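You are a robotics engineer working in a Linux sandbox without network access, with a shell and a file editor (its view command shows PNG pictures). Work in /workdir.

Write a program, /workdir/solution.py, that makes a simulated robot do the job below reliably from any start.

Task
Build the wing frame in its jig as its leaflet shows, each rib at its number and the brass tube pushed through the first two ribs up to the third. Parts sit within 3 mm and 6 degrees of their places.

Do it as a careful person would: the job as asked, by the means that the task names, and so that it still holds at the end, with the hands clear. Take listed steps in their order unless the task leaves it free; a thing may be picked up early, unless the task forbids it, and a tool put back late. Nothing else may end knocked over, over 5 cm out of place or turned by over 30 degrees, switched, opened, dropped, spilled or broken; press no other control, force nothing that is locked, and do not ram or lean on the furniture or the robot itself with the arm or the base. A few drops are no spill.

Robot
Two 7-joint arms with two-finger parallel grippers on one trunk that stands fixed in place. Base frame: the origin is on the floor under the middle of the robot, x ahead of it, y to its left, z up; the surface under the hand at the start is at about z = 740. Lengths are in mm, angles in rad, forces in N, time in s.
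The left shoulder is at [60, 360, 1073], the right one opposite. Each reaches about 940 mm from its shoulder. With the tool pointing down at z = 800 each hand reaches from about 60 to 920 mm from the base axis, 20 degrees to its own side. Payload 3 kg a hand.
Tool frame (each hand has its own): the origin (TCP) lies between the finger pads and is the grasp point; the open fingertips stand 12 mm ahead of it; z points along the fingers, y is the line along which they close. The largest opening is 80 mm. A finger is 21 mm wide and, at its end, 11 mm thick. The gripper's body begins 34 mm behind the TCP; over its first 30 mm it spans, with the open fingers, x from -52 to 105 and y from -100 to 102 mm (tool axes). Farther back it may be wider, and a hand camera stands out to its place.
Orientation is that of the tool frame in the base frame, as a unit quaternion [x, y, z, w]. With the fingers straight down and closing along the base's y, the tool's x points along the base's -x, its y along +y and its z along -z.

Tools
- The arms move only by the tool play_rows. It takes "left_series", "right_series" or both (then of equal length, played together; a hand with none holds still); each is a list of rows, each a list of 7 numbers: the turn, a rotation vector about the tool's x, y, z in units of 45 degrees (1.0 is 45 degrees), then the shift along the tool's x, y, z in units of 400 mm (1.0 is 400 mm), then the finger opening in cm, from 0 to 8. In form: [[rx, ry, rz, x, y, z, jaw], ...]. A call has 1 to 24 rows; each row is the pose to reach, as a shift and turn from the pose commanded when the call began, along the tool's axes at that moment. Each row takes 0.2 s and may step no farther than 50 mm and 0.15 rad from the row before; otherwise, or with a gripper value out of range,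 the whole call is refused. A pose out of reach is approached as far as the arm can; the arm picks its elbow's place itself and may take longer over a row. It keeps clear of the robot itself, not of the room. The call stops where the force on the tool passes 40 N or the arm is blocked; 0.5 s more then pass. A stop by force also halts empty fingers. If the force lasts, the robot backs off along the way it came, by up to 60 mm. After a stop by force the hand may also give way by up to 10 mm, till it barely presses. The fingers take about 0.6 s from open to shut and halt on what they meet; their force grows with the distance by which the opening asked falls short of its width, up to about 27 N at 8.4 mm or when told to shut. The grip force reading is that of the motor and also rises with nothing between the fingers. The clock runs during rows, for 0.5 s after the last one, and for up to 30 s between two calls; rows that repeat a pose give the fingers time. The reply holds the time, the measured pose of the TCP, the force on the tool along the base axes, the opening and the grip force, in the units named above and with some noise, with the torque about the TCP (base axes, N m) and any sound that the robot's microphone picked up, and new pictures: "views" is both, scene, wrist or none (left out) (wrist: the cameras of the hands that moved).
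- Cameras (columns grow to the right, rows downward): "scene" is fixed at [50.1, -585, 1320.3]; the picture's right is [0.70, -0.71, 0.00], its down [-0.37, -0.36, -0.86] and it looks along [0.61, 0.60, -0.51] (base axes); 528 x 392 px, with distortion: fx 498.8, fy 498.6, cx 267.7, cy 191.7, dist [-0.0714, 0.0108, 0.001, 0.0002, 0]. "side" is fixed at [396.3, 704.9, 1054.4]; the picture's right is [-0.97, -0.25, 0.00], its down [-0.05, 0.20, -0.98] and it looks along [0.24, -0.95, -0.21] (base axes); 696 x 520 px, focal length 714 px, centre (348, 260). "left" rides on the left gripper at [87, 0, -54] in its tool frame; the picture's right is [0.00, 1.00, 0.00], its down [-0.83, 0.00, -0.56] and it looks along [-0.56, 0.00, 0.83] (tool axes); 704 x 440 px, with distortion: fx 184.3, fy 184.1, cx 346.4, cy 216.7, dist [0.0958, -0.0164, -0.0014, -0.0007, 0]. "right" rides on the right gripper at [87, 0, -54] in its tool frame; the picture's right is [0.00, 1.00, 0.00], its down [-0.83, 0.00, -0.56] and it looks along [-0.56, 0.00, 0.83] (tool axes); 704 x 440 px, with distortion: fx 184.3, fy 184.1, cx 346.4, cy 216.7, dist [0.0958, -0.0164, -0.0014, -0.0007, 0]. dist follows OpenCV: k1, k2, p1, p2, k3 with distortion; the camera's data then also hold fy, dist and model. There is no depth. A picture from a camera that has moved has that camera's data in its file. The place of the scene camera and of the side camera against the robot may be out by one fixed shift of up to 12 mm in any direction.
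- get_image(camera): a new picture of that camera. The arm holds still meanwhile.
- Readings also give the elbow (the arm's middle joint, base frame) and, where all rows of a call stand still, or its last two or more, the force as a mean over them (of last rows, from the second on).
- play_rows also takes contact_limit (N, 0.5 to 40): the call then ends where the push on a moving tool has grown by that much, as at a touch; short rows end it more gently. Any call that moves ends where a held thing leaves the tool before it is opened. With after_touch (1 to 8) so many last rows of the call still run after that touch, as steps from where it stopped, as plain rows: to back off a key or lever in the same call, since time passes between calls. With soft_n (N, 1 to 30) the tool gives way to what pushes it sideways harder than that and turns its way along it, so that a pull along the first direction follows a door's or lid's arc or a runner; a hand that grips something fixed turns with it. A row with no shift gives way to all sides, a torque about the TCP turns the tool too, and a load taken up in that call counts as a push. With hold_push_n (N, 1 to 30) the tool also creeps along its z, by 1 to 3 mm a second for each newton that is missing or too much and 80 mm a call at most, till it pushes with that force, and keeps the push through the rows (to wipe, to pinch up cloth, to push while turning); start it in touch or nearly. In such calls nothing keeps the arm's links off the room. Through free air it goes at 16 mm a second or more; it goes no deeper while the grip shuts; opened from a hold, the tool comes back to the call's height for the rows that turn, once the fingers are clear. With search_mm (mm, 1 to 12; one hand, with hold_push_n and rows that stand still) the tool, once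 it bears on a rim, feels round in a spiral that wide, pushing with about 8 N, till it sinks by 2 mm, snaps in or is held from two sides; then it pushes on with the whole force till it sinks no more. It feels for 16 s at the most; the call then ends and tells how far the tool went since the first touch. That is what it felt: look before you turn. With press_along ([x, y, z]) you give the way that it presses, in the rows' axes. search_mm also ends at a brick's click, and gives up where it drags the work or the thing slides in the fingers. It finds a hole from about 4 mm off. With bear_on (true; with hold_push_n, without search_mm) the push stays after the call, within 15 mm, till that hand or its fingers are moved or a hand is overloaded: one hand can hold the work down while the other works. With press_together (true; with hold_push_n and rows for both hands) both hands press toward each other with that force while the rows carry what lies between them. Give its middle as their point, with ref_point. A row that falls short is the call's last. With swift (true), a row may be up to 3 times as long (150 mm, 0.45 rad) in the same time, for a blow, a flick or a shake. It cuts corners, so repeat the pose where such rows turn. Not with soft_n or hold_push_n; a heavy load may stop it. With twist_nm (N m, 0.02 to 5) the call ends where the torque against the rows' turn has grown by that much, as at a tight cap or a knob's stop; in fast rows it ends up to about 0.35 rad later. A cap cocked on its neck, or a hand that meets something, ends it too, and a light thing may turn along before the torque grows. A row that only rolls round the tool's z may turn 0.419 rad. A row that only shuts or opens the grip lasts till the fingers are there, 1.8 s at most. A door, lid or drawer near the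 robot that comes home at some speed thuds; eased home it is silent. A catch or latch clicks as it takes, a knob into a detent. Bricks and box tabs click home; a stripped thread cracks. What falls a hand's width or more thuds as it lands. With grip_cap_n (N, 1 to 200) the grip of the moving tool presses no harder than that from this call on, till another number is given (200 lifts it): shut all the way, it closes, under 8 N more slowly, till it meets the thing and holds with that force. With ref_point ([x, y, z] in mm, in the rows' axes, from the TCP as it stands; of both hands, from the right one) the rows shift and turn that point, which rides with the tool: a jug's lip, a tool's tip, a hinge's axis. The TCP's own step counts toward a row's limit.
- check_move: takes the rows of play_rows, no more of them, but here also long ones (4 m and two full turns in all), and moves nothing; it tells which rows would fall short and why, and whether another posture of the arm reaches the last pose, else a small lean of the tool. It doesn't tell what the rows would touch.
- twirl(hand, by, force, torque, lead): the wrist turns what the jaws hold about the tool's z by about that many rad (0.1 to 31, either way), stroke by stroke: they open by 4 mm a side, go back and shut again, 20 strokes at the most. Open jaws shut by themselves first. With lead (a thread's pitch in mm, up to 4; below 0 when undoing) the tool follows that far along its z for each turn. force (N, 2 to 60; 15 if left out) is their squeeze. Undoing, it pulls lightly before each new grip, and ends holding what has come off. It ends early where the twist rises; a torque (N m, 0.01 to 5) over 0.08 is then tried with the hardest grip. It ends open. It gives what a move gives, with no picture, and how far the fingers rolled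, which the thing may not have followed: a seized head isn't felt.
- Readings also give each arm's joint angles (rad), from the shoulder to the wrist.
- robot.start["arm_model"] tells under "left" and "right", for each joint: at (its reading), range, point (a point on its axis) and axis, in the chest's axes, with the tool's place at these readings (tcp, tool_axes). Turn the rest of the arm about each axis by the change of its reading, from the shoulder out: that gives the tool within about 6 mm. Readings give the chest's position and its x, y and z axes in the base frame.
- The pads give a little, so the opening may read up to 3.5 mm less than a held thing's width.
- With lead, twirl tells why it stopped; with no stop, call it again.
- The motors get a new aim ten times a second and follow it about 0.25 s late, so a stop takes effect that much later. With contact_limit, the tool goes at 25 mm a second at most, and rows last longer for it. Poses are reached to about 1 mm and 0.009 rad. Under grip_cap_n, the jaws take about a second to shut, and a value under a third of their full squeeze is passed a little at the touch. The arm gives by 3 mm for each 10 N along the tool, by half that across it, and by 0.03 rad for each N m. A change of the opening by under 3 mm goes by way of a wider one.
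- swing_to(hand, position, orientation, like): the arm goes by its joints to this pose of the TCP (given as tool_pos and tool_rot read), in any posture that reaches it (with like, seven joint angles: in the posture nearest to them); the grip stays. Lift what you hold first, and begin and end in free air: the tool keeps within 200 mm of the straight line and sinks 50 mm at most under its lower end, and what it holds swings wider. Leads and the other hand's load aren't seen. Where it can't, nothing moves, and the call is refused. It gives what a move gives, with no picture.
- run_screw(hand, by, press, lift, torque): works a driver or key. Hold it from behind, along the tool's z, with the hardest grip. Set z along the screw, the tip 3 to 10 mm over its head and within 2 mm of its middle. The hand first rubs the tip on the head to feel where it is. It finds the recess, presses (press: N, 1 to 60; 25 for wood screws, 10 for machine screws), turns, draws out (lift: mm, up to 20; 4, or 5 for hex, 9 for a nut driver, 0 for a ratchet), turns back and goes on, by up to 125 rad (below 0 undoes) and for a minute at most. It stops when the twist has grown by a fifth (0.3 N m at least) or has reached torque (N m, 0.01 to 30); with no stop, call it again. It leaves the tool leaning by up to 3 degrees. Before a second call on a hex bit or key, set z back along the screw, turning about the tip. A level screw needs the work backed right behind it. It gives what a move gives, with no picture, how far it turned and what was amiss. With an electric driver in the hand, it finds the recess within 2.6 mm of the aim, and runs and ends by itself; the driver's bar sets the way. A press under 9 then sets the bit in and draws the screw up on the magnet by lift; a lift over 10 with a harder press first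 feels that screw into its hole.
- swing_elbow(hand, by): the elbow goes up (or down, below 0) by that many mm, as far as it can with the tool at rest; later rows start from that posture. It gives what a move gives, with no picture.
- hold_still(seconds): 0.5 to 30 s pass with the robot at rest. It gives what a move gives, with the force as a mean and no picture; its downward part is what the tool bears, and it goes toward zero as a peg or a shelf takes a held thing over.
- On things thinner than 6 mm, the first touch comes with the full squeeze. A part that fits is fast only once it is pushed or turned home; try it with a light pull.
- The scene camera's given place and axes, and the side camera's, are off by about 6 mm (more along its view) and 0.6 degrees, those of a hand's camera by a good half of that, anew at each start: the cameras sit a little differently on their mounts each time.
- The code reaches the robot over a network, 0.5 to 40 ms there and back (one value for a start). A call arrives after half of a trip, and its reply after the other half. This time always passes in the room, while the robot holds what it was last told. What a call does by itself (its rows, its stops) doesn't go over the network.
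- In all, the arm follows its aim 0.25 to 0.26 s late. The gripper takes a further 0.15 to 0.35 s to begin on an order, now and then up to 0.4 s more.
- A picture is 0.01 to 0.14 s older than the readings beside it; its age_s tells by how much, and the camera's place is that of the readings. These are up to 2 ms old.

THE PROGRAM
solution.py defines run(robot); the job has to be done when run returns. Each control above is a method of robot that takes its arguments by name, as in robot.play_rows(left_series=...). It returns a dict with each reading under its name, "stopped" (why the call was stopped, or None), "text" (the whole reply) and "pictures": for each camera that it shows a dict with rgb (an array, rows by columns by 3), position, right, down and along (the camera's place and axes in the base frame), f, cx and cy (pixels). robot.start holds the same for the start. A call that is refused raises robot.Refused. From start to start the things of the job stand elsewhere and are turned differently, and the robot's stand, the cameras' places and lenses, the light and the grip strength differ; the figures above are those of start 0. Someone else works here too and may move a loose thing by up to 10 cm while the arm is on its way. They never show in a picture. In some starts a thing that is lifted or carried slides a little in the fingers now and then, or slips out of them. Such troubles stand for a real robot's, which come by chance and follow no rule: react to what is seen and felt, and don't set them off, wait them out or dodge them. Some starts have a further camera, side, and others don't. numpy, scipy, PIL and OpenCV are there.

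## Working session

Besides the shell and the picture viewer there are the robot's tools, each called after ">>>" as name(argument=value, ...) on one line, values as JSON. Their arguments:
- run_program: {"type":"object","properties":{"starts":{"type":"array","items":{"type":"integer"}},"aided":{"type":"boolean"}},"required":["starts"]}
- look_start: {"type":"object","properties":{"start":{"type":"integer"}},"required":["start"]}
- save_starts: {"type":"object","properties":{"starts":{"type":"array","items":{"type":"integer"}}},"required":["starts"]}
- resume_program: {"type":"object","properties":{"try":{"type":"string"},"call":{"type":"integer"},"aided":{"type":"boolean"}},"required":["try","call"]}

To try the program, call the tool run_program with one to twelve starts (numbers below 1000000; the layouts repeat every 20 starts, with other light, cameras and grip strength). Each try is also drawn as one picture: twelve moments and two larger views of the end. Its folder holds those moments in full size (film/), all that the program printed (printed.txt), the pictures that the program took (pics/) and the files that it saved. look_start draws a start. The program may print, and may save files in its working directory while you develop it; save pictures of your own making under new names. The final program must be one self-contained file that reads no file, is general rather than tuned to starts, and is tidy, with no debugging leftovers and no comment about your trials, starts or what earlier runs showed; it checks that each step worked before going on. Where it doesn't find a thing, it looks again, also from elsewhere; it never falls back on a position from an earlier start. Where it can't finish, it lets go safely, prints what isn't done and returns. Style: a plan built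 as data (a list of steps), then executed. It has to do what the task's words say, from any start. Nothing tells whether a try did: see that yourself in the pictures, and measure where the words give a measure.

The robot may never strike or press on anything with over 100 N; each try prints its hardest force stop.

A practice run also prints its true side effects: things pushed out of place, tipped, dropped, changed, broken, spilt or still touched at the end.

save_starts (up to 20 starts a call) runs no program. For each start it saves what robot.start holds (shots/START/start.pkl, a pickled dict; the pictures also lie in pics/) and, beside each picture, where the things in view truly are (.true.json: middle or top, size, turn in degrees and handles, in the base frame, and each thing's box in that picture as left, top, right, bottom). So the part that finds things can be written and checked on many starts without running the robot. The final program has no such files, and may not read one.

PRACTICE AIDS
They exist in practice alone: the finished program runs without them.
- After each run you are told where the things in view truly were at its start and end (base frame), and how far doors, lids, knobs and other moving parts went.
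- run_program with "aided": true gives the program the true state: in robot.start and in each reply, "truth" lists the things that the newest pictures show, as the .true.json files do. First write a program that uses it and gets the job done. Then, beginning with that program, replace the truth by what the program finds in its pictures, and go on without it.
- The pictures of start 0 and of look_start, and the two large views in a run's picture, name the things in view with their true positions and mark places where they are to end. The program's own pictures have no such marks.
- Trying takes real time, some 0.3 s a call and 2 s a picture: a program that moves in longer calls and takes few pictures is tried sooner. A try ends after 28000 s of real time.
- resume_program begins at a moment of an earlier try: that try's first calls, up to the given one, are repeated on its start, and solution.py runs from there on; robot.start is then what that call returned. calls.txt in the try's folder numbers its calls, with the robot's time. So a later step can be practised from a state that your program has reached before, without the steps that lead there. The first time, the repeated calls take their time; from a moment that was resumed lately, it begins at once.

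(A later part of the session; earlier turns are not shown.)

```bash
cd /workdir; cat src/h_plan* src/f_grip*
```

```text
# ---------------------------------------------------------------- the plan

def look_around(bench):
    if not bench.calibrated:
        bench.survey()


def lay(bench, name, aside=None):
    """Lays a part in its place in the jig, after pulling the strip aside that would be in its way."""
    part = bench.things[name]
    if aside:
        make_room(bench, bench.things[aside])
    hand = fetch(bench, part, [bench.home(part), landing(bench, part)])
    seat(bench, hand)
    confirm(bench, hand, part)


def join(bench, name):
    """Feeds the tube into ribs 1 and 2, unless it is in them already, and pushes it home."""
    tube = bench.things[name]
    if tube.pose is None or np.any(np.abs(inverse(bench.home(tube)) @ tube.pose)[:3, 3] > (AT_SECOND_RIB, 3, 3)):
        stations = [bench.home(tube) @ pose((out, 0, 0)) for out in (AT_SECOND_RIB - 2, AT_FIRST_RIB + 8)]
        thread(bench, fetch(bench, tube, stations))
    confirm(bench, push_home(bench, tube), tube)


def inspect(bench):
    """Looks over the finished frame from three sides."""
    views = []
    for y in (130, 20, -90):
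        views += bench.look_from(bench.hands[0], [bench.jig.pose @ pose((0, y, 0)) @ camera_pose(*view) for view in JIG_VIEWS[1:4]])
    bench.fit(views, bench.jig, NUDGED)
    amiss = [part.name for part in bench.built if not is_in_place(bench, views, part)]
    if amiss:
        raise Setback("not in place: " + ", ".join(amiss))


@dataclass(frozen=True)
class Step:
    words: str
    action: object
    arguments: tuple = ()


PLAN = [
    Step("find the jig and the parts", look_around),
    Step("set the tip block on its pins", lay, ("tip block",)),
    Step("lay the lower spar", lay, ("lower spar",)),
    Step("lay the leading edge", lay, ("leading edge",)),
    Step("lay the trailing edge", lay, ("trailing edge", "upper spar")),
    *(Step(f"stand rib {number} at its number", lay, (f"rib {number}",)) for number in range(1, 8)),
    Step("lay the upper spar", lay, ("upper spar",)),
    Step("push the tube through ribs 1 and 2 up to rib 3", join, ("tube",)),
    Step("check the whole frame", inspect),
]
TRIES = 6


def empty_hands(bench):
    """Puts whatever the hands still hold back where it came from, or on the mat."""
    for hand in bench.hands:
        if hand.load:
            hand.set_jaw(0)
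            if hand.gap > 1:
                lower(bench, hand, free_spot(bench, hand) if hand.origin is None else hand.origin)
                let_go(hand)
            hand.load = None


def carry_out(bench, step):
    """Tries the step, and again after a fresh look at everything; tells whether it worked."""
    for attempt in range(TRIES):
        try:
            if attempt:
                stand_clear(bench)
                bench.survey()
            note("STEP", step.words, attempt)
            step.action(bench, *step.arguments)
            return True
        except Exception as trouble:
            note("SETBACK", trouble, "" if isinstance(trouble, Setback) else traceback.format_exc())
            print(f"{step.words}: {trouble}")
    return False


def stand_clear(bench):
    """Lets go and takes both hands away from the work."""
    for action in (empty_hands, *(functools.partial(Bench.park, hand=hand) for hand in bench.hands)):
        try:
            action(bench)
        except Exception as trouble:
            print(f"standing clear: {trouble}")


def run(robot):
    bench = Bench(robot)
    undone = list(itertools.dropwhile(lambda step: carry_out(bench, step), PLAN))
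    stand_clear(bench)
    print("Not done: " + "; ".join(step.words for step in undone) if undone else "The wing frame is built.")


# ---------------------------------------------------------------- choosing grips

@dataclass(frozen=True)
class Handling:
    """How a kind of part is gripped. spots: (along, height) in its frame, the best first."""
    spots: tuple
    rolls: tuple
    lean_cost: float
    force: float


HANDLING = {
    "block": Handling(((-3, 15), (-3, 18), (-17, 18), (10, 15), (-24, 18)), (0, 5, -5), 0.3, 12),
    "strip": Handling(((-56.3, 9.5), (-12.3, 9.5), (-98, 9.5), (75.7, 9.5)), (0, 3, -3, 6, -6, 9, -9, 12, -12), 0.3, 20),
    "rib": Handling(((19.5, 19.5),), (0, 8, -8, 16, -16, 24, -24), 0.3, 20),
    "tube": Handling(((18, 2), (16.5, 2), (24, 2), (18, 9), (24, 9), (30, 9), (8, 9), (0, 9)), (0, 5, -5), 1.0, 20),
}
LEANS = (0, 8, -8, 16, -16, 24, -24)
# The room that is wished for between each finger and the part on the way down, the least first.
PLAYS = (0.7, 1.2, 1.6, 2.5, 4.0, 6.0)
# How much wider than the part the fingers open to let go of it, and to take it from the other hand.
RELEASE, RECEIVE = 4.0, 20.0


@dataclass
class Grip:
    """hold: the part's pose in the tool's frame.

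    Not every grip can take the part to its place: it may have to be set down at a rest for a better one or,
    from a makeshift grip, be passed to the other hand.
    """
    hand: Hand
    hold: np.ndarray
    width: float
    cost: float = 0.0
    rest: np.ndarray = None
    makeshift: bool = False
    tool: np.ndarray = None
    opening: float = 0.0


@dataclass
class Push:
    """Fingers that go to start and move a part by the shift: from behind it, or by bearing on its top."""
    hand: Hand
    start: np.ndarray
    shift: np.ndarray
    opening: float
    on_top: bool


@dataclass
class Route:
    """How a part is taken: by the grip from the source pose, after a push by the shift if need be, then down the rungs."""
    cost: float
    source: np.ndarray
    grip: Grip
    shift: np.ndarray = None
    push: Push = None
    rungs: list = ()


def width_of(part):
    return part.shape.high[1] - part.shape.low[1]


def serves(bench, part, hand, tool, stations):
    """Whether the hand, standing like the tool in the part's frame, can bring the part to all the stations."""
    releasing = gripper_shape(round(width_of(part) + RELEASE))
    return (all(hand.spare_reach(station @ tool) > 3 for station in stations)
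            and all(bench.fits(releasing, station @ tool, 0.8, part) for station in stations))


def grips_for(bench, part, goals):
    """The ways to hold the part that serve one of the goals: (cost, stations, rest), the best first."""
    handling, grips = HANDLING[part.kind], []
    for hand, (rank, (along, height)), flip, lean in itertools.product(
            bench.hands, enumerate(handling.spots), (0, 180), LEANS):
        tool = tool_pose((along, 0, height), flip, lean)
        for cost, stations, rest in goals:
            if serves(bench, part, hand, tool, stations):
                cost += 2.5 * rank + flip / 45 + handling.lean_cost * abs(lean) + 12 * (part.overhang == -hand.sign)
                grips.append(Grip(hand, inverse(tool), width_of(part), cost, rest))
                break
    return grips


def spots_along(part, count, inset):
    return np.linspace(part.shape.low[0] + inset, part.shape.high[0] - inset, count)


def clasps(bench, part, tool, cost):
    """Makeshift grips by either hand standing about like the tool in the part's frame; none if it would slip off."""
    points = apply(inverse(tool), part.shape.points)
    abreast = points[np.abs(points[:, 0]) < 9]
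    within = abreast[abreast[:, 2] < 11.3, 1]
    if len(within) < 4 or np.ptp(within) < 0.85 * np.ptp(abreast[:, 1]):
        return []
    hold, width = moved(inverse(tool), (0, -(within.min() + within.max()) / 2, 0)), np.ptp(within)
    if distance(gripper_shape(round(width + RECEIVE)), np.eye(4), part.shape, hold, 3) < 3:
        return []
    return [Grip(hand, hold, width, cost, makeshift=True) for hand in bench.hands]


def makeshift_grips(bench, part):
    """Grips from above on a part that lies any way up."""
    grips = []
    for turn in (turn for turn in range(0, 360, 90) if (part.pose @ pose(x=turn))[2, 2] > 0.6):
        points = apply(pose(x=-turn), part.shape.points)
        for along, depth, lean, flip in itertools.product(
                spots_along(part, 11, 12), (12, 8, 6, 4.6, 3.8, 3, 2.3), (0, 15, -15, 30, -30), (0, 180)):
            top = points[np.abs(points[:, 0] - along) < 9, 2].max()
            grips += clasps(bench, part, pose(x=turn) @ on_tip((along, 0, top - depth), flip, lean),
                            0.1 * abs(along) + 30 / depth + abs(lean) * (0.2 + 1 / depth))
    return grips


def meeting(first, second, margin=10):
    """How two hands can have their grips on a part at once: the turn of their wrists and its pose, or None."""
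    ends = [grip.hand.offer @ grip.hold for grip in (first, second)]
    if first.hand is second.hand or angle_between(*ends) > 120:
        return None
    place = between(*ends, 0.5)
    tools = [place @ inverse(grip.hold) for grip in (first, second)]
    shapes = [gripper_shape(round(grip.width + RECEIVE)) for grip in (first, second)]
    if min(tool[0, 2] for tool in tools) < -0.75 or distance(shapes[0], tools[0], shapes[1], tools[1], margin) < margin:
        return None
    return angle_between(*ends) / 2, moved(place, EXCHANGE - (tools[0] + tools[1])[:3, 3] / 2)


def ladder(bench, part, goals):
    """Three rungs of grips: the goals, those from which one handover leads to a goal, and those that need two."""
    spares, rungs = [], [goals]
    for along, lean, flip in itertools.product(spots_along(part, 7, 6), range(0, 360, 45), (0, 180)):
        spares += clasps(bench, part, tool_pose((along, 0, part.shape.middle[2]), flip, lean), 0.1 * abs(along))
    for _ in range(2):
        rungs.append([spare for spare in spares if any(meeting(spare, grip) for grip in rungs[-1])])
    return rungs


def handovers(giver, rungs):
    """Ways to pass the held part on down the ladder, the shortest first: the next grip and the part's pose."""
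    for rung in rungs:
        options = [(grip, *met) for grip in rung if (met := meeting(Grip(giver, giver.hold, giver.gap), grip))]
        for grip, _, place in sorted(options, key=lambda option: option[0].cost + 0.3 * option[1])[:8]:
            yield grip, place


def free_spot(bench, hand):
    """A pose in which the held part can be left on the mat, upright if the hand can hold it so."""
    part, lying = hand.load, np.eye(4) if hand.hold[2, 2] < -0.8 else DOWN @ hand.hold
    lowest = min(apply(lying, part.shape.corners)[:, 2].min(),
                 apply(lying @ inverse(hand.hold), gripper_shape(round(hand.gap)).corners)[:, 2].min())
    for margin, x, y, yaw in itertools.product((25, 10, 3), range(400, 800, 15), range(-300, 450, 25), (0, 90, -90)):
        spot = pose((x, y, TABLE + 1 - lowest), z=yaw) @ lying
        if (outside(apply(spot, part.shape.corners), bench.mat).max() < -8
                and bench.is_free(hand, spot @ inverse(hand.hold), hand.gap + RELEASE, margin)):
            return moved(spot, -UP)
    raise Setback(f"there is no room to put the {part.name} down")


def best_grip(bench, part, source, grips, surcharge=lambda grip: 0):
    """The best of the grips for which there is room when the part lies at the source, or None."""
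    half, options = part.shape.high[2] / 2, []
    for grip, roll in itertools.product(grips, HANDLING[part.kind].rolls):
        tool = source @ pose((0, 0, half), x=roll) @ moved(inverse(grip.hold), (0, 0, -half))
        spare = grip.hand.spare_reach(tool)
        if spare > 3:
            options.append(replace(grip, tool=tool, cost=grip.cost + 0.8 * abs(roll) + 0.3 * max(0, 25 - spare),
                                   opening=grip.width + 2 * half * np.sin(np.radians(abs(roll)))))
    best, least = None, np.inf
    for grip in sorted(options, key=lambda option: option.cost):
        if least < grip.cost + 20 / PLAYS[-1]:
            break
        plays = list(itertools.takewhile(lambda play: bench.fits(
            gripper_shape(round(grip.opening + 2 * play)), grip.tool, min(0.7 * play, 3.0), part), PLAYS))
        cost = grip.cost + 20 / plays[-1] if plays else np.inf
        if cost < least and (cost := cost + surcharge(grip)) < least:
            best, least = replace(grip, opening=grip.opening + 2 * plays[-1], cost=cost), cost
    return best


def has_room(bench, part, push, margin):
    stops = [moved(push.start, push.shift * share) for share in np.linspace(0, 1, 6)]
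    return (min(push.hand.spare_reach(stops[0]), push.hand.spare_reach(stops[-1])) > 3 * margin
            and all(bench.fits(gripper_shape(round(push.opening)), stop, margin, part) for stop in stops))


def on_tip(place, yaw, lean):
    """The tool's pose that has the lowest edge of its fingertips at the place."""
    return tool_pose(place, yaw, lean) @ pose((-10.9 * np.sign(lean), 0, -12))


def rakes(bench, strip, shift, leans):
    """Ways to pull a strip sideways with the open fingers behind it."""
    side, half = np.sign(shift @ strip.pose[:3, 1]), width_of(strip) / 2
    for lean, facing, hand, along, level in itertools.product(leans, (1, -1), bench.hands, (-25, 25, 0), (-1, 3, 5, 7)):
        def tool_at(back):
            return on_tip((along, -side * back, level), -90 * side * facing, lean * facing)
        if level < strip.shape.high[2] - 2 and hand.spare_reach(strip.pose @ tool_at(half + 4)) > 3:
            touch = next(back for back in np.arange(half + 8, -half, -0.5)
                         if distance(gripper_shape(round(WIDE)), tool_at(back - 0.5), strip.shape, np.eye(4), 1) <= 0)
            if touch > 0.7 * half:
                yield Push(hand, strip.pose @ tool_at(touch + 2), shift + 2 * unit(shift), WIDE, False)


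def drags(bench, part, shift):
    """Ways to slide a part with the fingertips on its top. Narrow strips would roll over."""
    def top_at(x, y):
        above = apply(part.pose, (x, y, 0)) + 100 * UP
        return above - UP * part.shape.hit(apply(inverse(part.pose), above), -UP[None] @ part.pose[:3, :3])[0]

    across, along = (heading(part.pose) + np.array(turns) for turns in ((90, -90), (0, 180)))
    if part.kind == "block":
        for lean, hand in itertools.product((0, 10, -10, 20, -20, 28, -28, 35, -35), bench.hands):
            outward = hand.bearing(part.middle)
            yield from (Push(hand, on_tip(top_at(-8, -2), yaw, lean), shift, 0, True)
                        for yaw in (outward, outward + 180, *across, *along))
    elif part.kind == "strip" and width_of(part) > 10:
        for lean, hand, x, yaw in itertools.product((10, -10, 20, -20, 24, -24), bench.hands, (0, -75, 75), across):
            yield Push(hand, on_tip(top_at(x, 0), yaw, lean), shift, 30, True)
    elif part.kind == "tube":
        for hand, aside, yaw in itertools.product(bench.hands, (0, 2, -2, 4, -4), across):
            yield Push(hand, on_tip(top_at(0, 0), yaw, 0) @ pose((aside, 0, 0)), shift, 0, True)


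def choose_push(bench, part, shift):
    """A way to move the part by the shift that has not been tried yet, or None."""
    ways = drags(bench, part, shift)
    if part.kind == "strip":
        ways = itertools.chain(rakes(bench, part, shift, (1e-3, 8, 16, 20, 25)), ways, rakes(bench, part, shift, (35, 45)))
    fresh = (push for push in ways if not bench.has_tried(push.start))
    return next((push for margin, pushes in zip((2.5, 1.0), itertools.tee(fresh))
                 for push in pushes if has_room(bench, part, push, margin)), None)


def free_shifts(bench, part, way, step, far):
    """The shifts along the way by which the part can slide without meeting anything."""
    def overhang(shift):
        return max(0, outside(apply(part.pose, part.shape.corners) + shift, bench.mat).max())

    def is_clear(shift):
        return bench.fits(part.shape, moved(part.pose, shift + 1.8 * UP), 1, part) and overhang(shift) <= overhang(0)
    return list(itertools.takewhile(is_clear, (way * length for length in np.arange(step, far, step))))


def forward(strip):
    """The level direction across the strip that points toward the robot."""
    return unit(strip.pose[:3, 1] * (1, 1, 0)) * -np.sign(strip.pose[0, 1])


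def shifts_for(bench, part):
    """The shifts by which the part could be pushed to a better place, the shortest first."""
    shifts = []
    if part.kind == "strip":
        shifts = free_shifts(bench, part, forward(part), 4, 60)[1:]
    elif part.kind == "block":
        for angle in range(75, 286, 15):
            shifts += free_shifts(bench, part, pose(z=angle)[:3, 0], 12, 125)
    elif part.kind == "tube" and part.pose[2, 3] < TABLE + 6:
        for end, veer in itertools.product((0, 180), (0, 3, -3, 6, -6)):
            shifts += free_shifts(bench, part, pose(z=heading(part.pose) + end + veer)[:3, 0], 15, 170)
    return sorted(shifts, key=np.linalg.norm)


def rests_for(bench, part):
    """Where the part can be set down for a new grip."""
    rests = []
    if part.kind == "block":
        rests = [bench.jig.pose @ pose((x, y + aside, SEAT + RIB_CRADLE), z=turn)
                 for y in RIB_YS[1:4] for turn, x, aside in ((0, -13, -1.5), (180, -25, 1.5))]
    elif part.kind == "tube":
        rests = [bench.rack.pose @ pose((-48, y, 22), z=turn) for turn in (90, -90) for y in (0, -8, 8)]
    return [rest for rest in rests if bench.fits(part.shape, moved(rest, 1.8 * UP), 0.3, part)]


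def lies_of(part, where):
    """The poses in which the part looks the same as in this one."""
    return [where, where @ pose(z=180)] if part.kind == "tube" else [where]


def can_rise(bench, part, source):
    """Whether no other part hangs over the part when it lies at the source."""
    return all(bench.fits(part.shape, moved(source, up * UP), -0.8, part, bench.holder, bench.rack) for up in (5, 10, 15, 22))


def proper_grips(bench, part, stations):
    """The grips that take the part to the stations, at once or by way of a rest."""
    direct = grips_for(bench, part, [(0, stations, None)])
    goals = []
    for rest in rests_for(bench, part):
        onward = [best_grip(bench, part, lie, direct) for lie in lies_of(part, rest)]
        if any(onward):
            goals.append((6 + min(grip.cost for grip in onward if grip), [rest], rest))
    return direct + grips_for(bench, part, sorted(goals, key=lambda goal: goal[0]))


def awkward_route(bench, part, stations, goals):
    """A way to take a tumbled part by a makeshift grip, which either happens to do or is passed on; or None."""
    def will_do(grip):
        return grip.hold[2, 2] < -0.8 and serves(bench, part, grip.hand, inverse(grip.hold), stations)

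    def surcharge(grip):
        costs = (12 + 8 * count for count, rung in enumerate(rungs) if any(meeting(grip, onward) for onward in rung))
        return 0 if will_do(grip) else next(costs, np.inf)

    rungs = ladder(bench, part, goals)
    grip = best_grip(bench, part, part.pose, makeshift_grips(bench, part), surcharge)
    return grip and Route(grip.cost + 10, part.pose, replace(grip, makeshift=not will_do(grip)), rungs=rungs)


def choose_route(bench, part, stations):
    """The least awkward way to take the part to the stations, or None."""
    grips = proper_grips(bench, part, stations)
    routes = []
    for shift in [np.zeros(3)] + shifts_for(bench, part):
        effort = 9 * shift.any() + 0.08 * np.linalg.norm(shift)
        if routes and min(route.cost for route in routes) < effort + 6:
            break
        for source in lies_of(part, moved(part.pose, shift)):
            if grip := can_rise(bench, part, source) and best_grip(bench, part, source, grips):
                routes.append(Route(grip.cost + effort, source, grip, shift if shift.any() else None))
    if part.tumbled and not any(route.cost < 25 and route.shift is None for route in routes):
        routes += filter(None, [awkward_route(bench, part, stations, grips)])
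    for route in sorted(routes, key=lambda route: route.cost):
        route.push = None if route.shift is None else choose_push(bench, part, route.shift)
        if route.push or route.shift is None:
            note("route", part.name, route.cost, describe(route.grip, route.source), route.push and describe_push(route.push))
            return route
    return None
```

```bash
cd /workdir; cat src/b_models* src/d_hand*
```

```text
# ---------------------------------------------------------------- the kit
#
# The jig's frame lies on its plan sheet: x runs from the leading to the
# trailing edge and y from the tip to the root. A part's frame has x along its
# length, from nose to tail or from tip to root, and y across it.

TABLE = 740.0
BOARD = 14.2
SEAT = 12.7
RIB_CRADLE = 7.9
SPAR_X = -33.5
CRADLE_YS = (138, 50, -82)
RIB_YS = 160.0 - 44.0 * np.arange(7)
STRIP_HALF = 147.0
STRIP_Y = 16.8
WEB_TOP = 13.8
TUBE_HOLE = (22.0, 0.0, 9.0)
TUBE_HALF = 50.0
SLOTS = 32.0 * np.arange(-3, 4)

# Colour mixes in which a thing stands out from its surroundings.
WOOD = (1.0, 0.0, -1.0)
DARK = (-0.3, -0.6, -0.1)
GREY = (0.4, -1.0, 0.2)
PAPER = (1.0, -0.9, 0.0)


# How far a thing may be from where it is thought to be: mm along, then degrees about its axes.
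STANDING = (10.0, 10.0, 0.005, 0.002, 0.002, 3.0)
LYING = (3.0, 3.0, 0.4, 0.05, 0.02, 2.0)
ASLANT = (3.0, 3.0, 8.0, 0.3, 8.0, 3.0)
TUMBLED = (5.0, 5.0, 5.0, 12.0, 6.0, 6.0)
SLACK = {"fixture": STANDING, "tube": ASLANT}


@dataclass(eq=False)
class Thing:
    """home: a part's place in the jig. stop: the height of the post at a strip's root end.

    overhang: 1 for a rib that stands rootward of all the spar's cradles, -1 for one that stands tipward.
    """
    name: str
    kind: str
    shape: Shape
    colour: tuple
    home: np.ndarray = None
    bulk: Shape = None
    lines: np.ndarray = None
    stop: float = 0.0
    overhang: int = 0
    pose: np.ndarray = None
    last_pose: np.ndarray = None
    tumbled: bool = False

    def __post_init__(self):
        self.bulk = self.bulk or self.shape

    @property
    def middle(self):
        return apply(self.pose, self.bulk.middle)

    @property
    def slack(self):
        return SLACK.get(self.kind, TUMBLED if self.tumbled else LYING)

    def both_ways(self):
        """Its pose, and that pose turned end for end."""
        return [self.pose, pose(self.middle, z=180) @ moved(self.pose, -self.middle)]

    def forget(self):
        if self.pose is not None:
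            self.last_pose, self.pose = self.pose, None


def strip_line(root_x, sweep):
    """The place of a strip that moves by sweep along x from one rib to the next."""
    slope = sweep / 44.0
    return pose((root_x + slope * (STRIP_Y - RIB_YS[0]), STRIP_Y, SEAT), z=-np.degrees(np.arctan(slope)))


LEADING_LINE, SPAR_LINE, TRAILING_LINE = strip_line(-74.2, -2), strip_line(SPAR_X, 0), strip_line(71.35, 6)
# The heights of the stops at the strips' root ends.
LEADING_STOP, SPAR_STOP, TRAILING_STOP = 8.0, 19.9, 5.8


def cradle(place, half, top):
    """A post with a chamfered slot along its y."""
    outer = half + 3.4
    wall = np.array([(half, 0), (outer, 0), (outer, top), (half + 2, top), (half, top - 2.4)])
    pieces = [box((-outer, outer), (-3.5, 3.5), (-SEAT, 0))]
    pieces += [prism(wall * (side, 1), (-3.5, 3.5)) for side in (-1, 1)]
    return [apply(place, piece) for piece in pieces]


def jig_model():
    posts = [box((-45.4, 14.3), (-152.4, -134.5), (0, SEAT))]
    for x, y in itertools.product((-49.5, 11.5), RIB_YS):
        posts += cradle(pose((x, y, SEAT), z=90), 2.44, RIB_CRADLE)
    for line, half, stop in ((LEADING_LINE, 4.47, LEADING_STOP), (SPAR_LINE, 4.47, SPAR_STOP),
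                             (TRAILING_LINE, 8.45, TRAILING_STOP)):
        for y in CRADLE_YS:
            posts += cradle(line @ pose((0, (y - STRIP_Y) / line[1, 1], 0)), half, 5.9)
        x = apply(line, (0, 150.7, 0))[0]
        posts.append(box((x - 4.85, x + 4.85), (164.6, 170.4), (0, SEAT + stop)))
    pins = [box((x - 2.5, x + 2.5), (-146, -141), (SEAT, SEAT + 12)) for x in (-33.5, 2.5)]
    board = box((-96, 96), (-187, 187), (-BOARD, 0))
    printed = [[(x, y, 0), (1, 0, 0)] for k, y in enumerate(RIB_YS) for x in np.arange(-60 + 1.5 * k, 62 - 6.2 * k, 2)]
    printed += [[(x, y, 0), (0, 1, 0)] for x in (-29.5, -37.5) for y in np.arange(-130, 130, 3)]
    return Thing("jig", "fixture", Shape(posts), DARK, bulk=Shape(posts + pins + [board]), lines=np.array(printed))


def jig_rims():
    """The edges of the jig's board, which are of bare wood."""
    return [Shape([box(np.multiply(xs, side), np.multiply(ys, side), (-BOARD, 0))])
            for xs, ys in (((91, 96), (-187, 187)), ((-96, 96), (182, 187))) for side in (-1, 1)]


def holder_model():
    pieces = [box((-110, 110), (-43, 43), (0, 5))]
    for y in (-32.5, 30):
        ys = (y - 4.5, y + 4.5)
        pieces.append(box((-106, 106), ys, (5, 12)))
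        pieces += [box((x + 2.5 * side, x + 6 * side), ys, (12, 19)) for x in SLOTS for side in (-1, 1)]
    return Thing("rib holder", "fixture", Shape(pieces), GREY)


def rack_model():
    pieces = [box((-57.5, 61.5), (-125, 125), (0, 6))]
    pieces += [box((-57.5, 57.5), (y - 4, y + 4), (6, 18)) for y in (-114.5, -35.5, 35.5, 114.5)]
    pieces += [box((x - 1.5, x + 1.5), (y - 4, y + 4), (18, 23)) for x in (-54, -42) for y in (-35.5, 35.5)]
    return Thing("stick holder", "fixture", Shape(pieces), GREY)


def leaflet_model():
    """The leaning card; its frame lies under the middle of its lower edge."""
    card = prism([(0, 4), (150, 265), (152, 265), (2, 4)], (-210, 210))
    stand = prism([(-5, 0), (151, 265), (230, 265), (100, 0)], (-210, 210))
    return Thing("leaflet", "fixture", Shape([card]), PAPER, bulk=Shape([stand]))


def rib_model(k):
    nose, tail, notch = -35.7 + 2 * k, 96.0 - 6 * k, 4.45
    front = [(nose + 1.2, 0), (nose, 1.2), (-notch, 0)]
    front += [(nose + (-notch - nose) * share, z) for share, z in ((0, 10), (0.25, 13.8), (0.6, 17.3), (1, 20.3))]
    rear = [(tail - 1.2, 0), (tail, 1.2), (notch, 0)]
    rear += [(notch + (tail - notch) * share, z) for share, z in ((0, 20.1), (0.27, 18.6), (0.6, 13.4), (1, 5))]
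    pieces = [prism(front, (-2, 2)), prism(rear, (-2, 2)), box((-notch - 1, notch + 1), (-2, 2), (6.15, WEB_TOP))]
    overhang = int(RIB_YS[k] > max(CRADLE_YS)) - int(RIB_YS[k] < min(CRADLE_YS))
    return Thing(f"rib {k + 1}", "rib", Shape(pieces), WOOD, home=pose((SPAR_X, RIB_YS[k], SEAT)), overhang=overhang)


def strip_model(name, section, line, stop):
    corners = apply(pose(z=-90), prism(section, (-STRIP_HALF, STRIP_HALF)))
    return Thing(name, "strip", Shape([corners]), WOOD, home=line @ pose(z=90), stop=stop)


def block_model():
    profile = [(0.02, 0), (0, 3.4), (0, 10.1), (0.14, 18), (0.31, 19.7), (0.51, 18.4), (1, 2.8), (1, 0)]
    sections = [(15, -51.4, 51.7, 1), (-3.1, -47.3, 48.5, 0.95), (-13.5, -36.7, 37.5, 0.7), (-15.1, -29.9, 29.8, 0.59)]
    corners = [(nose + (tail - nose) * share, y, z * scale) for y, nose, tail, scale in sections for share, z in profile]
    return Thing("tip block", "block", Shape([np.array(corners)]), WOOD, home=pose((-12.8, -145.4, SEAT)))


def tube_model():
    corners = np.vstack([prism(circle(4), (2 - TUBE_HALF, TUBE_HALF - 2)), prism(circle(3), (-TUBE_HALF, TUBE_HALF))])
    home = pose((SPAR_X, RIB_YS[2] + 2 + TUBE_HALF, SEAT)) @ pose(TUBE_HOLE, z=90)
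    return Thing("tube", "tube", Shape([apply(pose(z=-90), corners)]), WOOD, home=home)


def kit():
    spar = [(-3.2, 0), (-4, 0.8), (-4, 5.2), (-3.2, 6), (3.2, 6), (4, 5.2), (4, 0.8), (3.2, 0)]
    leading = [(-3, 0), (4, 0), (4, 10), (0, 8.7), (-3, 6.8), (-4, 3.5), (-4, 1.2)]
    trailing = [(-8, 0), (8, 0), (8, 1.9), (-8, 5.5)]
    things = [jig_model(), holder_model(), rack_model(), leaflet_model(),
              strip_model("trailing edge", trailing, TRAILING_LINE, TRAILING_STOP),
              strip_model("leading edge", leading, LEADING_LINE, LEADING_STOP),
              strip_model("lower spar", spar, SPAR_LINE, SPAR_STOP),
              strip_model("upper spar", spar, moved(SPAR_LINE, (0, 0, WEB_TOP)), SPAR_STOP - WEB_TOP),
              *map(rib_model, range(7)), block_model(), tube_model()]
    return {thing.name: thing for thing in things}


@functools.lru_cache(maxsize=None)
def gripper_shape(opening):
    """Fingers, body, camera and wrist in the tool's frame, for a whole-numbered opening."""
    pieces = [box((-half, half), side * (opening / 2 + np.array([0, thick])), zs) for side in (-1, 1)
              for half, thick, zs in ((10.9, 11.9, (-3.7, 12)), (12.1, 22.7, (-20, -3.7)), (12.1, 29, (-34, -20)))]
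    pieces.append(box((-34, 34), (-101, 101), (-105, -33)))
    pieces.append(box((-52, 87), (-24, 24), (-105, -44)))
    pieces.append(prism(circle(20, 8) + (87, -54), (-22, 22)))
    pieces.append(box((-52, 52), (-52, 52), (-230, -105)))
    return Shape(pieces, spacing=6.0)


def fingers_as_seen(opening):
    """The fingers' pads and shanks as the camera sees them."""
    pad = [(0, 10), (14, 10), (16, -9), (0, -9)]
    shank = [(5, -6), (17, -4), (28, -22), (28, -40), (12, -40), (12, -22)]
    return [np.array([(x, side * (opening / 2 + y), z) for x in (-11, 11) for y, z in outline])
            for side in (-1, 1) for outline in (pad, shank)]


# ---------------------------------------------------------------- the hands

DOWN = pose(y=180)
CAMERA = np.array([87.0, 0.0, -54.0])
WIDE = 80.0
UP = np.array([0.0, 0.0, 1.0])
# Where a part is passed from one hand to the other.
EXCHANGE = np.array([520.0, 0.0, 960.0])


def tool_pose(place, yaw=0.0, lean=0.0, roll=0.0):
    """Fingers down. At yaw 0 the camera is on the robot's side; lean points the fingers away from it."""
    return pose(place, z=yaw, y=-lean, x=roll) @ DOWN


def camera_pose(place, yaw=0.0, lean=0.0, roll=0.0):
    """The tool's pose that puts its camera at the place."""
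    return tool_pose(place, yaw, lean, roll) @ pose(-CAMERA)


class Hand:
    """One arm with its gripper and camera."""

    def __init__(self, robot, side):
        self.robot, self.side = robot, side
        self.sign = 1 if side == "left" else -1
        self.shoulder = np.array([60.0, 360.0 * self.sign, 1073.0])
        self.rest = tool_pose((600, 560 * self.sign, 1000))
        self.offer = tool_pose(EXCHANGE, -35 * self.sign, 0, -45 * self.sign)
        self.mount_error = np.eye(4)
        # What it holds, that part's pose in the tool's frame, and its pose where it was picked up.
        self.load = self.hold = self.origin = None
        self.read(robot.start)
        self.aim, self.jaw, self.first_joints = self.tool, WIDE, self.joints

    def read(self, reply):
        self.tool = pose(reply[f"{self.side}_tool_pos"])
        self.tool[:3, :3] = Rotation.from_quat(reply[f"{self.side}_tool_rot"]).as_matrix()
        self.gap, self.joints = reply[f"{self.side}_finger_gap"], list(reply[f"{self.side}_joint angles"])
        self.force = np.array(reply.get(f"{self.side}_mean force", reply[f"{self.side}_ft_force"]), float)
        if self.load:
            self.load.pose = self.tool @ self.hold

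    def look(self):
        return View(self, self.robot.get_image(camera=self.side)["pictures"][self.side])

    def bearing(self, place):
        """The direction from the shoulder to the place."""
        return np.degrees(np.arctan2(*(place - self.shoulder)[1::-1]))

    def yaw(self, tool):
        """The tool's yaw, counted within the wrist's travel, and how far that is from the travel's middle."""
        axes = tool @ DOWN
        yaw = np.degrees(np.arctan2(axes[1, 0] - axes[0, 1], axes[0, 0] + axes[1, 1]))
        middle = self.bearing(tool[:3, 3]) - 45 * self.sign
        off = (yaw - middle + 180) % 360 - 180
        return middle + off, abs(off)

    def spare_reach(self, tool):
        """How many mm the arm has to spare at this pose; below 0 it is out of reach."""
        out = apply(tool, (0, 0, -207)) - self.shoulder
        along = out @ tool[:3, 2]
        stretch = np.hypot(np.linalg.norm(out - along * tool[:3, 2]) - 88, along)
        return min(713 - stretch, stretch - 260, 4 * (148 - self.yaw(tool)[1]))

    def path(self, start, end, step=40.0, ease=True):
        """Poses for rows from start to end, turning the way that the wrist allows."""
        yaws = self.yaw(start)[0], self.yaw(end)[0]
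        tilts = [pose(z=-yaw) @ moved(tool, -tool[:3, 3]) for yaw, tool in zip(yaws, (start, end))]
        turn = np.radians(abs(yaws[1] - yaws[0])) + np.linalg.norm(untwist(inverse(tilts[0]) @ tilts[1])[3:])
        shift = end[:3, 3] - start[:3, 3]
        rows = max(np.linalg.norm(shift) / step, turn / min(0.13, step / 150))
        count = int(max(1.5 * rows, np.sqrt(20 * rows)) if ease else rows) + 1
        shares = np.arange(1, count + 1) / count
        shares = shares ** 2 * (3 - 2 * shares) if ease else shares
        return [pose(start[:3, 3] + shift * share, z=np.interp(share, (0, 1), yaws)) @ between(*tilts, share)
                for share in shares]

    def rows(self, tools):
        steps = [untwist(inverse(self.aim) @ tool) for tool in tools]
        return {f"{self.side}_series": [[*map(float, step[3:] / (np.pi / 4)), *map(float, step[:3] / 400), self.jaw / 10]
                                        for step in steps]}

    def can_go(self, *stops):
        """Asks the robot whether the arm would get through these poses."""
        legs = [self.path(start, end, ease=False) for start, end in zip((self.aim, *stops), stops)]
        tools = [tool for leg in legs for tool in leg[::-(len(leg) * len(legs) // 24 + 1)][::-1]]
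        reply = self.robot.check_move(**self.rows(tools))
        note("can_go", self.side, reply["text"])
        return f"{self.side} hand would fall short" not in reply

    def play(self, tools, jaw=None, **options):
        """Runs through the poses, one to a row; tells whether a touch stopped it."""
        self.jaw = self.jaw if jaw is None else float(np.clip(jaw, 0, WIDE))
        for first in range(0, len(tools), 24):
            batch = tools[first:first + 24]
            reply = self.robot.play_rows(**self.rows(batch), **options)
            self.read(reply)
            stopped, miss = reply["stopped"], untwist(inverse(batch[-1]) @ self.tool)
            if stopped and "left the tool" in stopped and self.load:
                self.load.forget()
                self.load.tumbled, self.load = True, None
            elif stopped and "contact_limit" in options:
                start, way = self.aim[:3, 3], (batch[-1] - self.aim)[:3, 3]
                self.aim = between(self.aim, batch[-1], (self.tool[:3, 3] - start) @ way / max(way @ way, 1e-6))
                return True
            if stopped or "hold_push_n" not in options and max(np.linalg.norm(miss[:3]) / 12, np.linalg.norm(miss[3:]) / 0.08) > 1:
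                self.aim = self.tool
                note("SHORT", batch[-1], self.tool, self.spare_reach(batch[-1]), reply["text"].split("\n")[0], reply[f"{self.side}_joint angles"])
                raise Setback(f"the {self.side} hand {stopped}") if stopped else OutOfReach(f"the {self.side} hand fell short")
            self.aim = batch[-1]
        return False

    def go(self, *stops, jaw=None, step=40.0):
        tools = [self.aim]
        for stop in stops:
            if not np.allclose(stop, tools[-1], atol=1e-3):
                tools += self.path(tools[-1], stop, step)
        self.play(tools[1:] + tools[-1:], jaw)
        # Rows count from the robot's own aim, which the readings show only roughly.
        self.aim = between(self.aim, self.tool, 0.3)

    def unwind(self):
        """Swings the arm back to its first posture if its shoulder has wound round, which would shorten its reach."""
        if abs(self.joints[0] - self.first_joints[0]) > 1.8:
            note("UNWIND", self.joints)
            with contextlib.suppress(self.robot.Refused):
                self.read(self.robot.swing_to(hand=self.side, position=self.aim[:3, 3].tolist(), like=self.first_joints,
                                              orientation=Rotation.from_matrix(self.aim[:3, :3]).as_quat().tolist()))
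                self.aim = self.tool
            note("UNWOUND", self.joints, self.tool)

    def settle_on(self, goal, tolerance=0.35):
        """Corrects the pose until the readings show it at the goal."""
        self.go(goal, step=12.0)
        for _ in range(10):
            miss = untwist(inverse(goal) @ self.tool)
            if np.hypot(*miss[:2]) < tolerance and abs(miss[2]) < 2 * tolerance and np.abs(miss[3:]).max() < tolerance / 100:
                break
            self.aim = between(self.aim, self.tool, 0.5)
            self.play([goal])

    def feel(self, goal, limit=2.0, step=0.8):
        """Moves slowly toward the goal; tells whether it touched something on the way."""
        return self.play(self.path(self.aim, goal, step, ease=False), contact_limit=limit)

    def bear(self, tools, way, force, **options):
        """Runs through the poses while creeping along the way to keep up that force."""
        self.play(tools, hold_push_n=force, press_along=[*map(float, way @ self.aim[:3, :3])], **options)
        self.aim = self.tool

    def press(self, way, force, far):
        """Creeps along the way, giving to the sides, till that force holds it up; tells whether it did so soon enough."""
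        start = self.tool
        while (self.tool - start)[:3, 3] @ way < far:
            before = self.tool
            self.bear([self.aim] * 4, way, force, soft_n=1)
            note("press", (self.tool - start)[:3, 3], self.force)
            if np.linalg.norm((self.tool - before)[:3, 3]) < 0.25:
                return True
        return False

    def drag(self, shift, force=3.0):
        """Moves level by the shift while bearing down with the force; ends early where the fingers sink."""
        start = self.tool
        for stop in self.path(start, moved(start, shift), 9.0, ease=False):
            sunk = (self.tool - start)[2, 3]
            note("drag", (self.tool - start)[:3, 3], self.force)
            if sunk < -2.5:
                break
            self.bear(self.path(self.aim, moved(stop, sunk * UP), 1.5, ease=False), -UP, force)

    def set_jaw(self, opening, **options):
        self.play([self.aim] * 3, opening, **options)
        if self.gap < self.jaw - 1:
            note("SLOW JAW", self.gap, self.jaw)
            self.play([self.aim] * 3)
```

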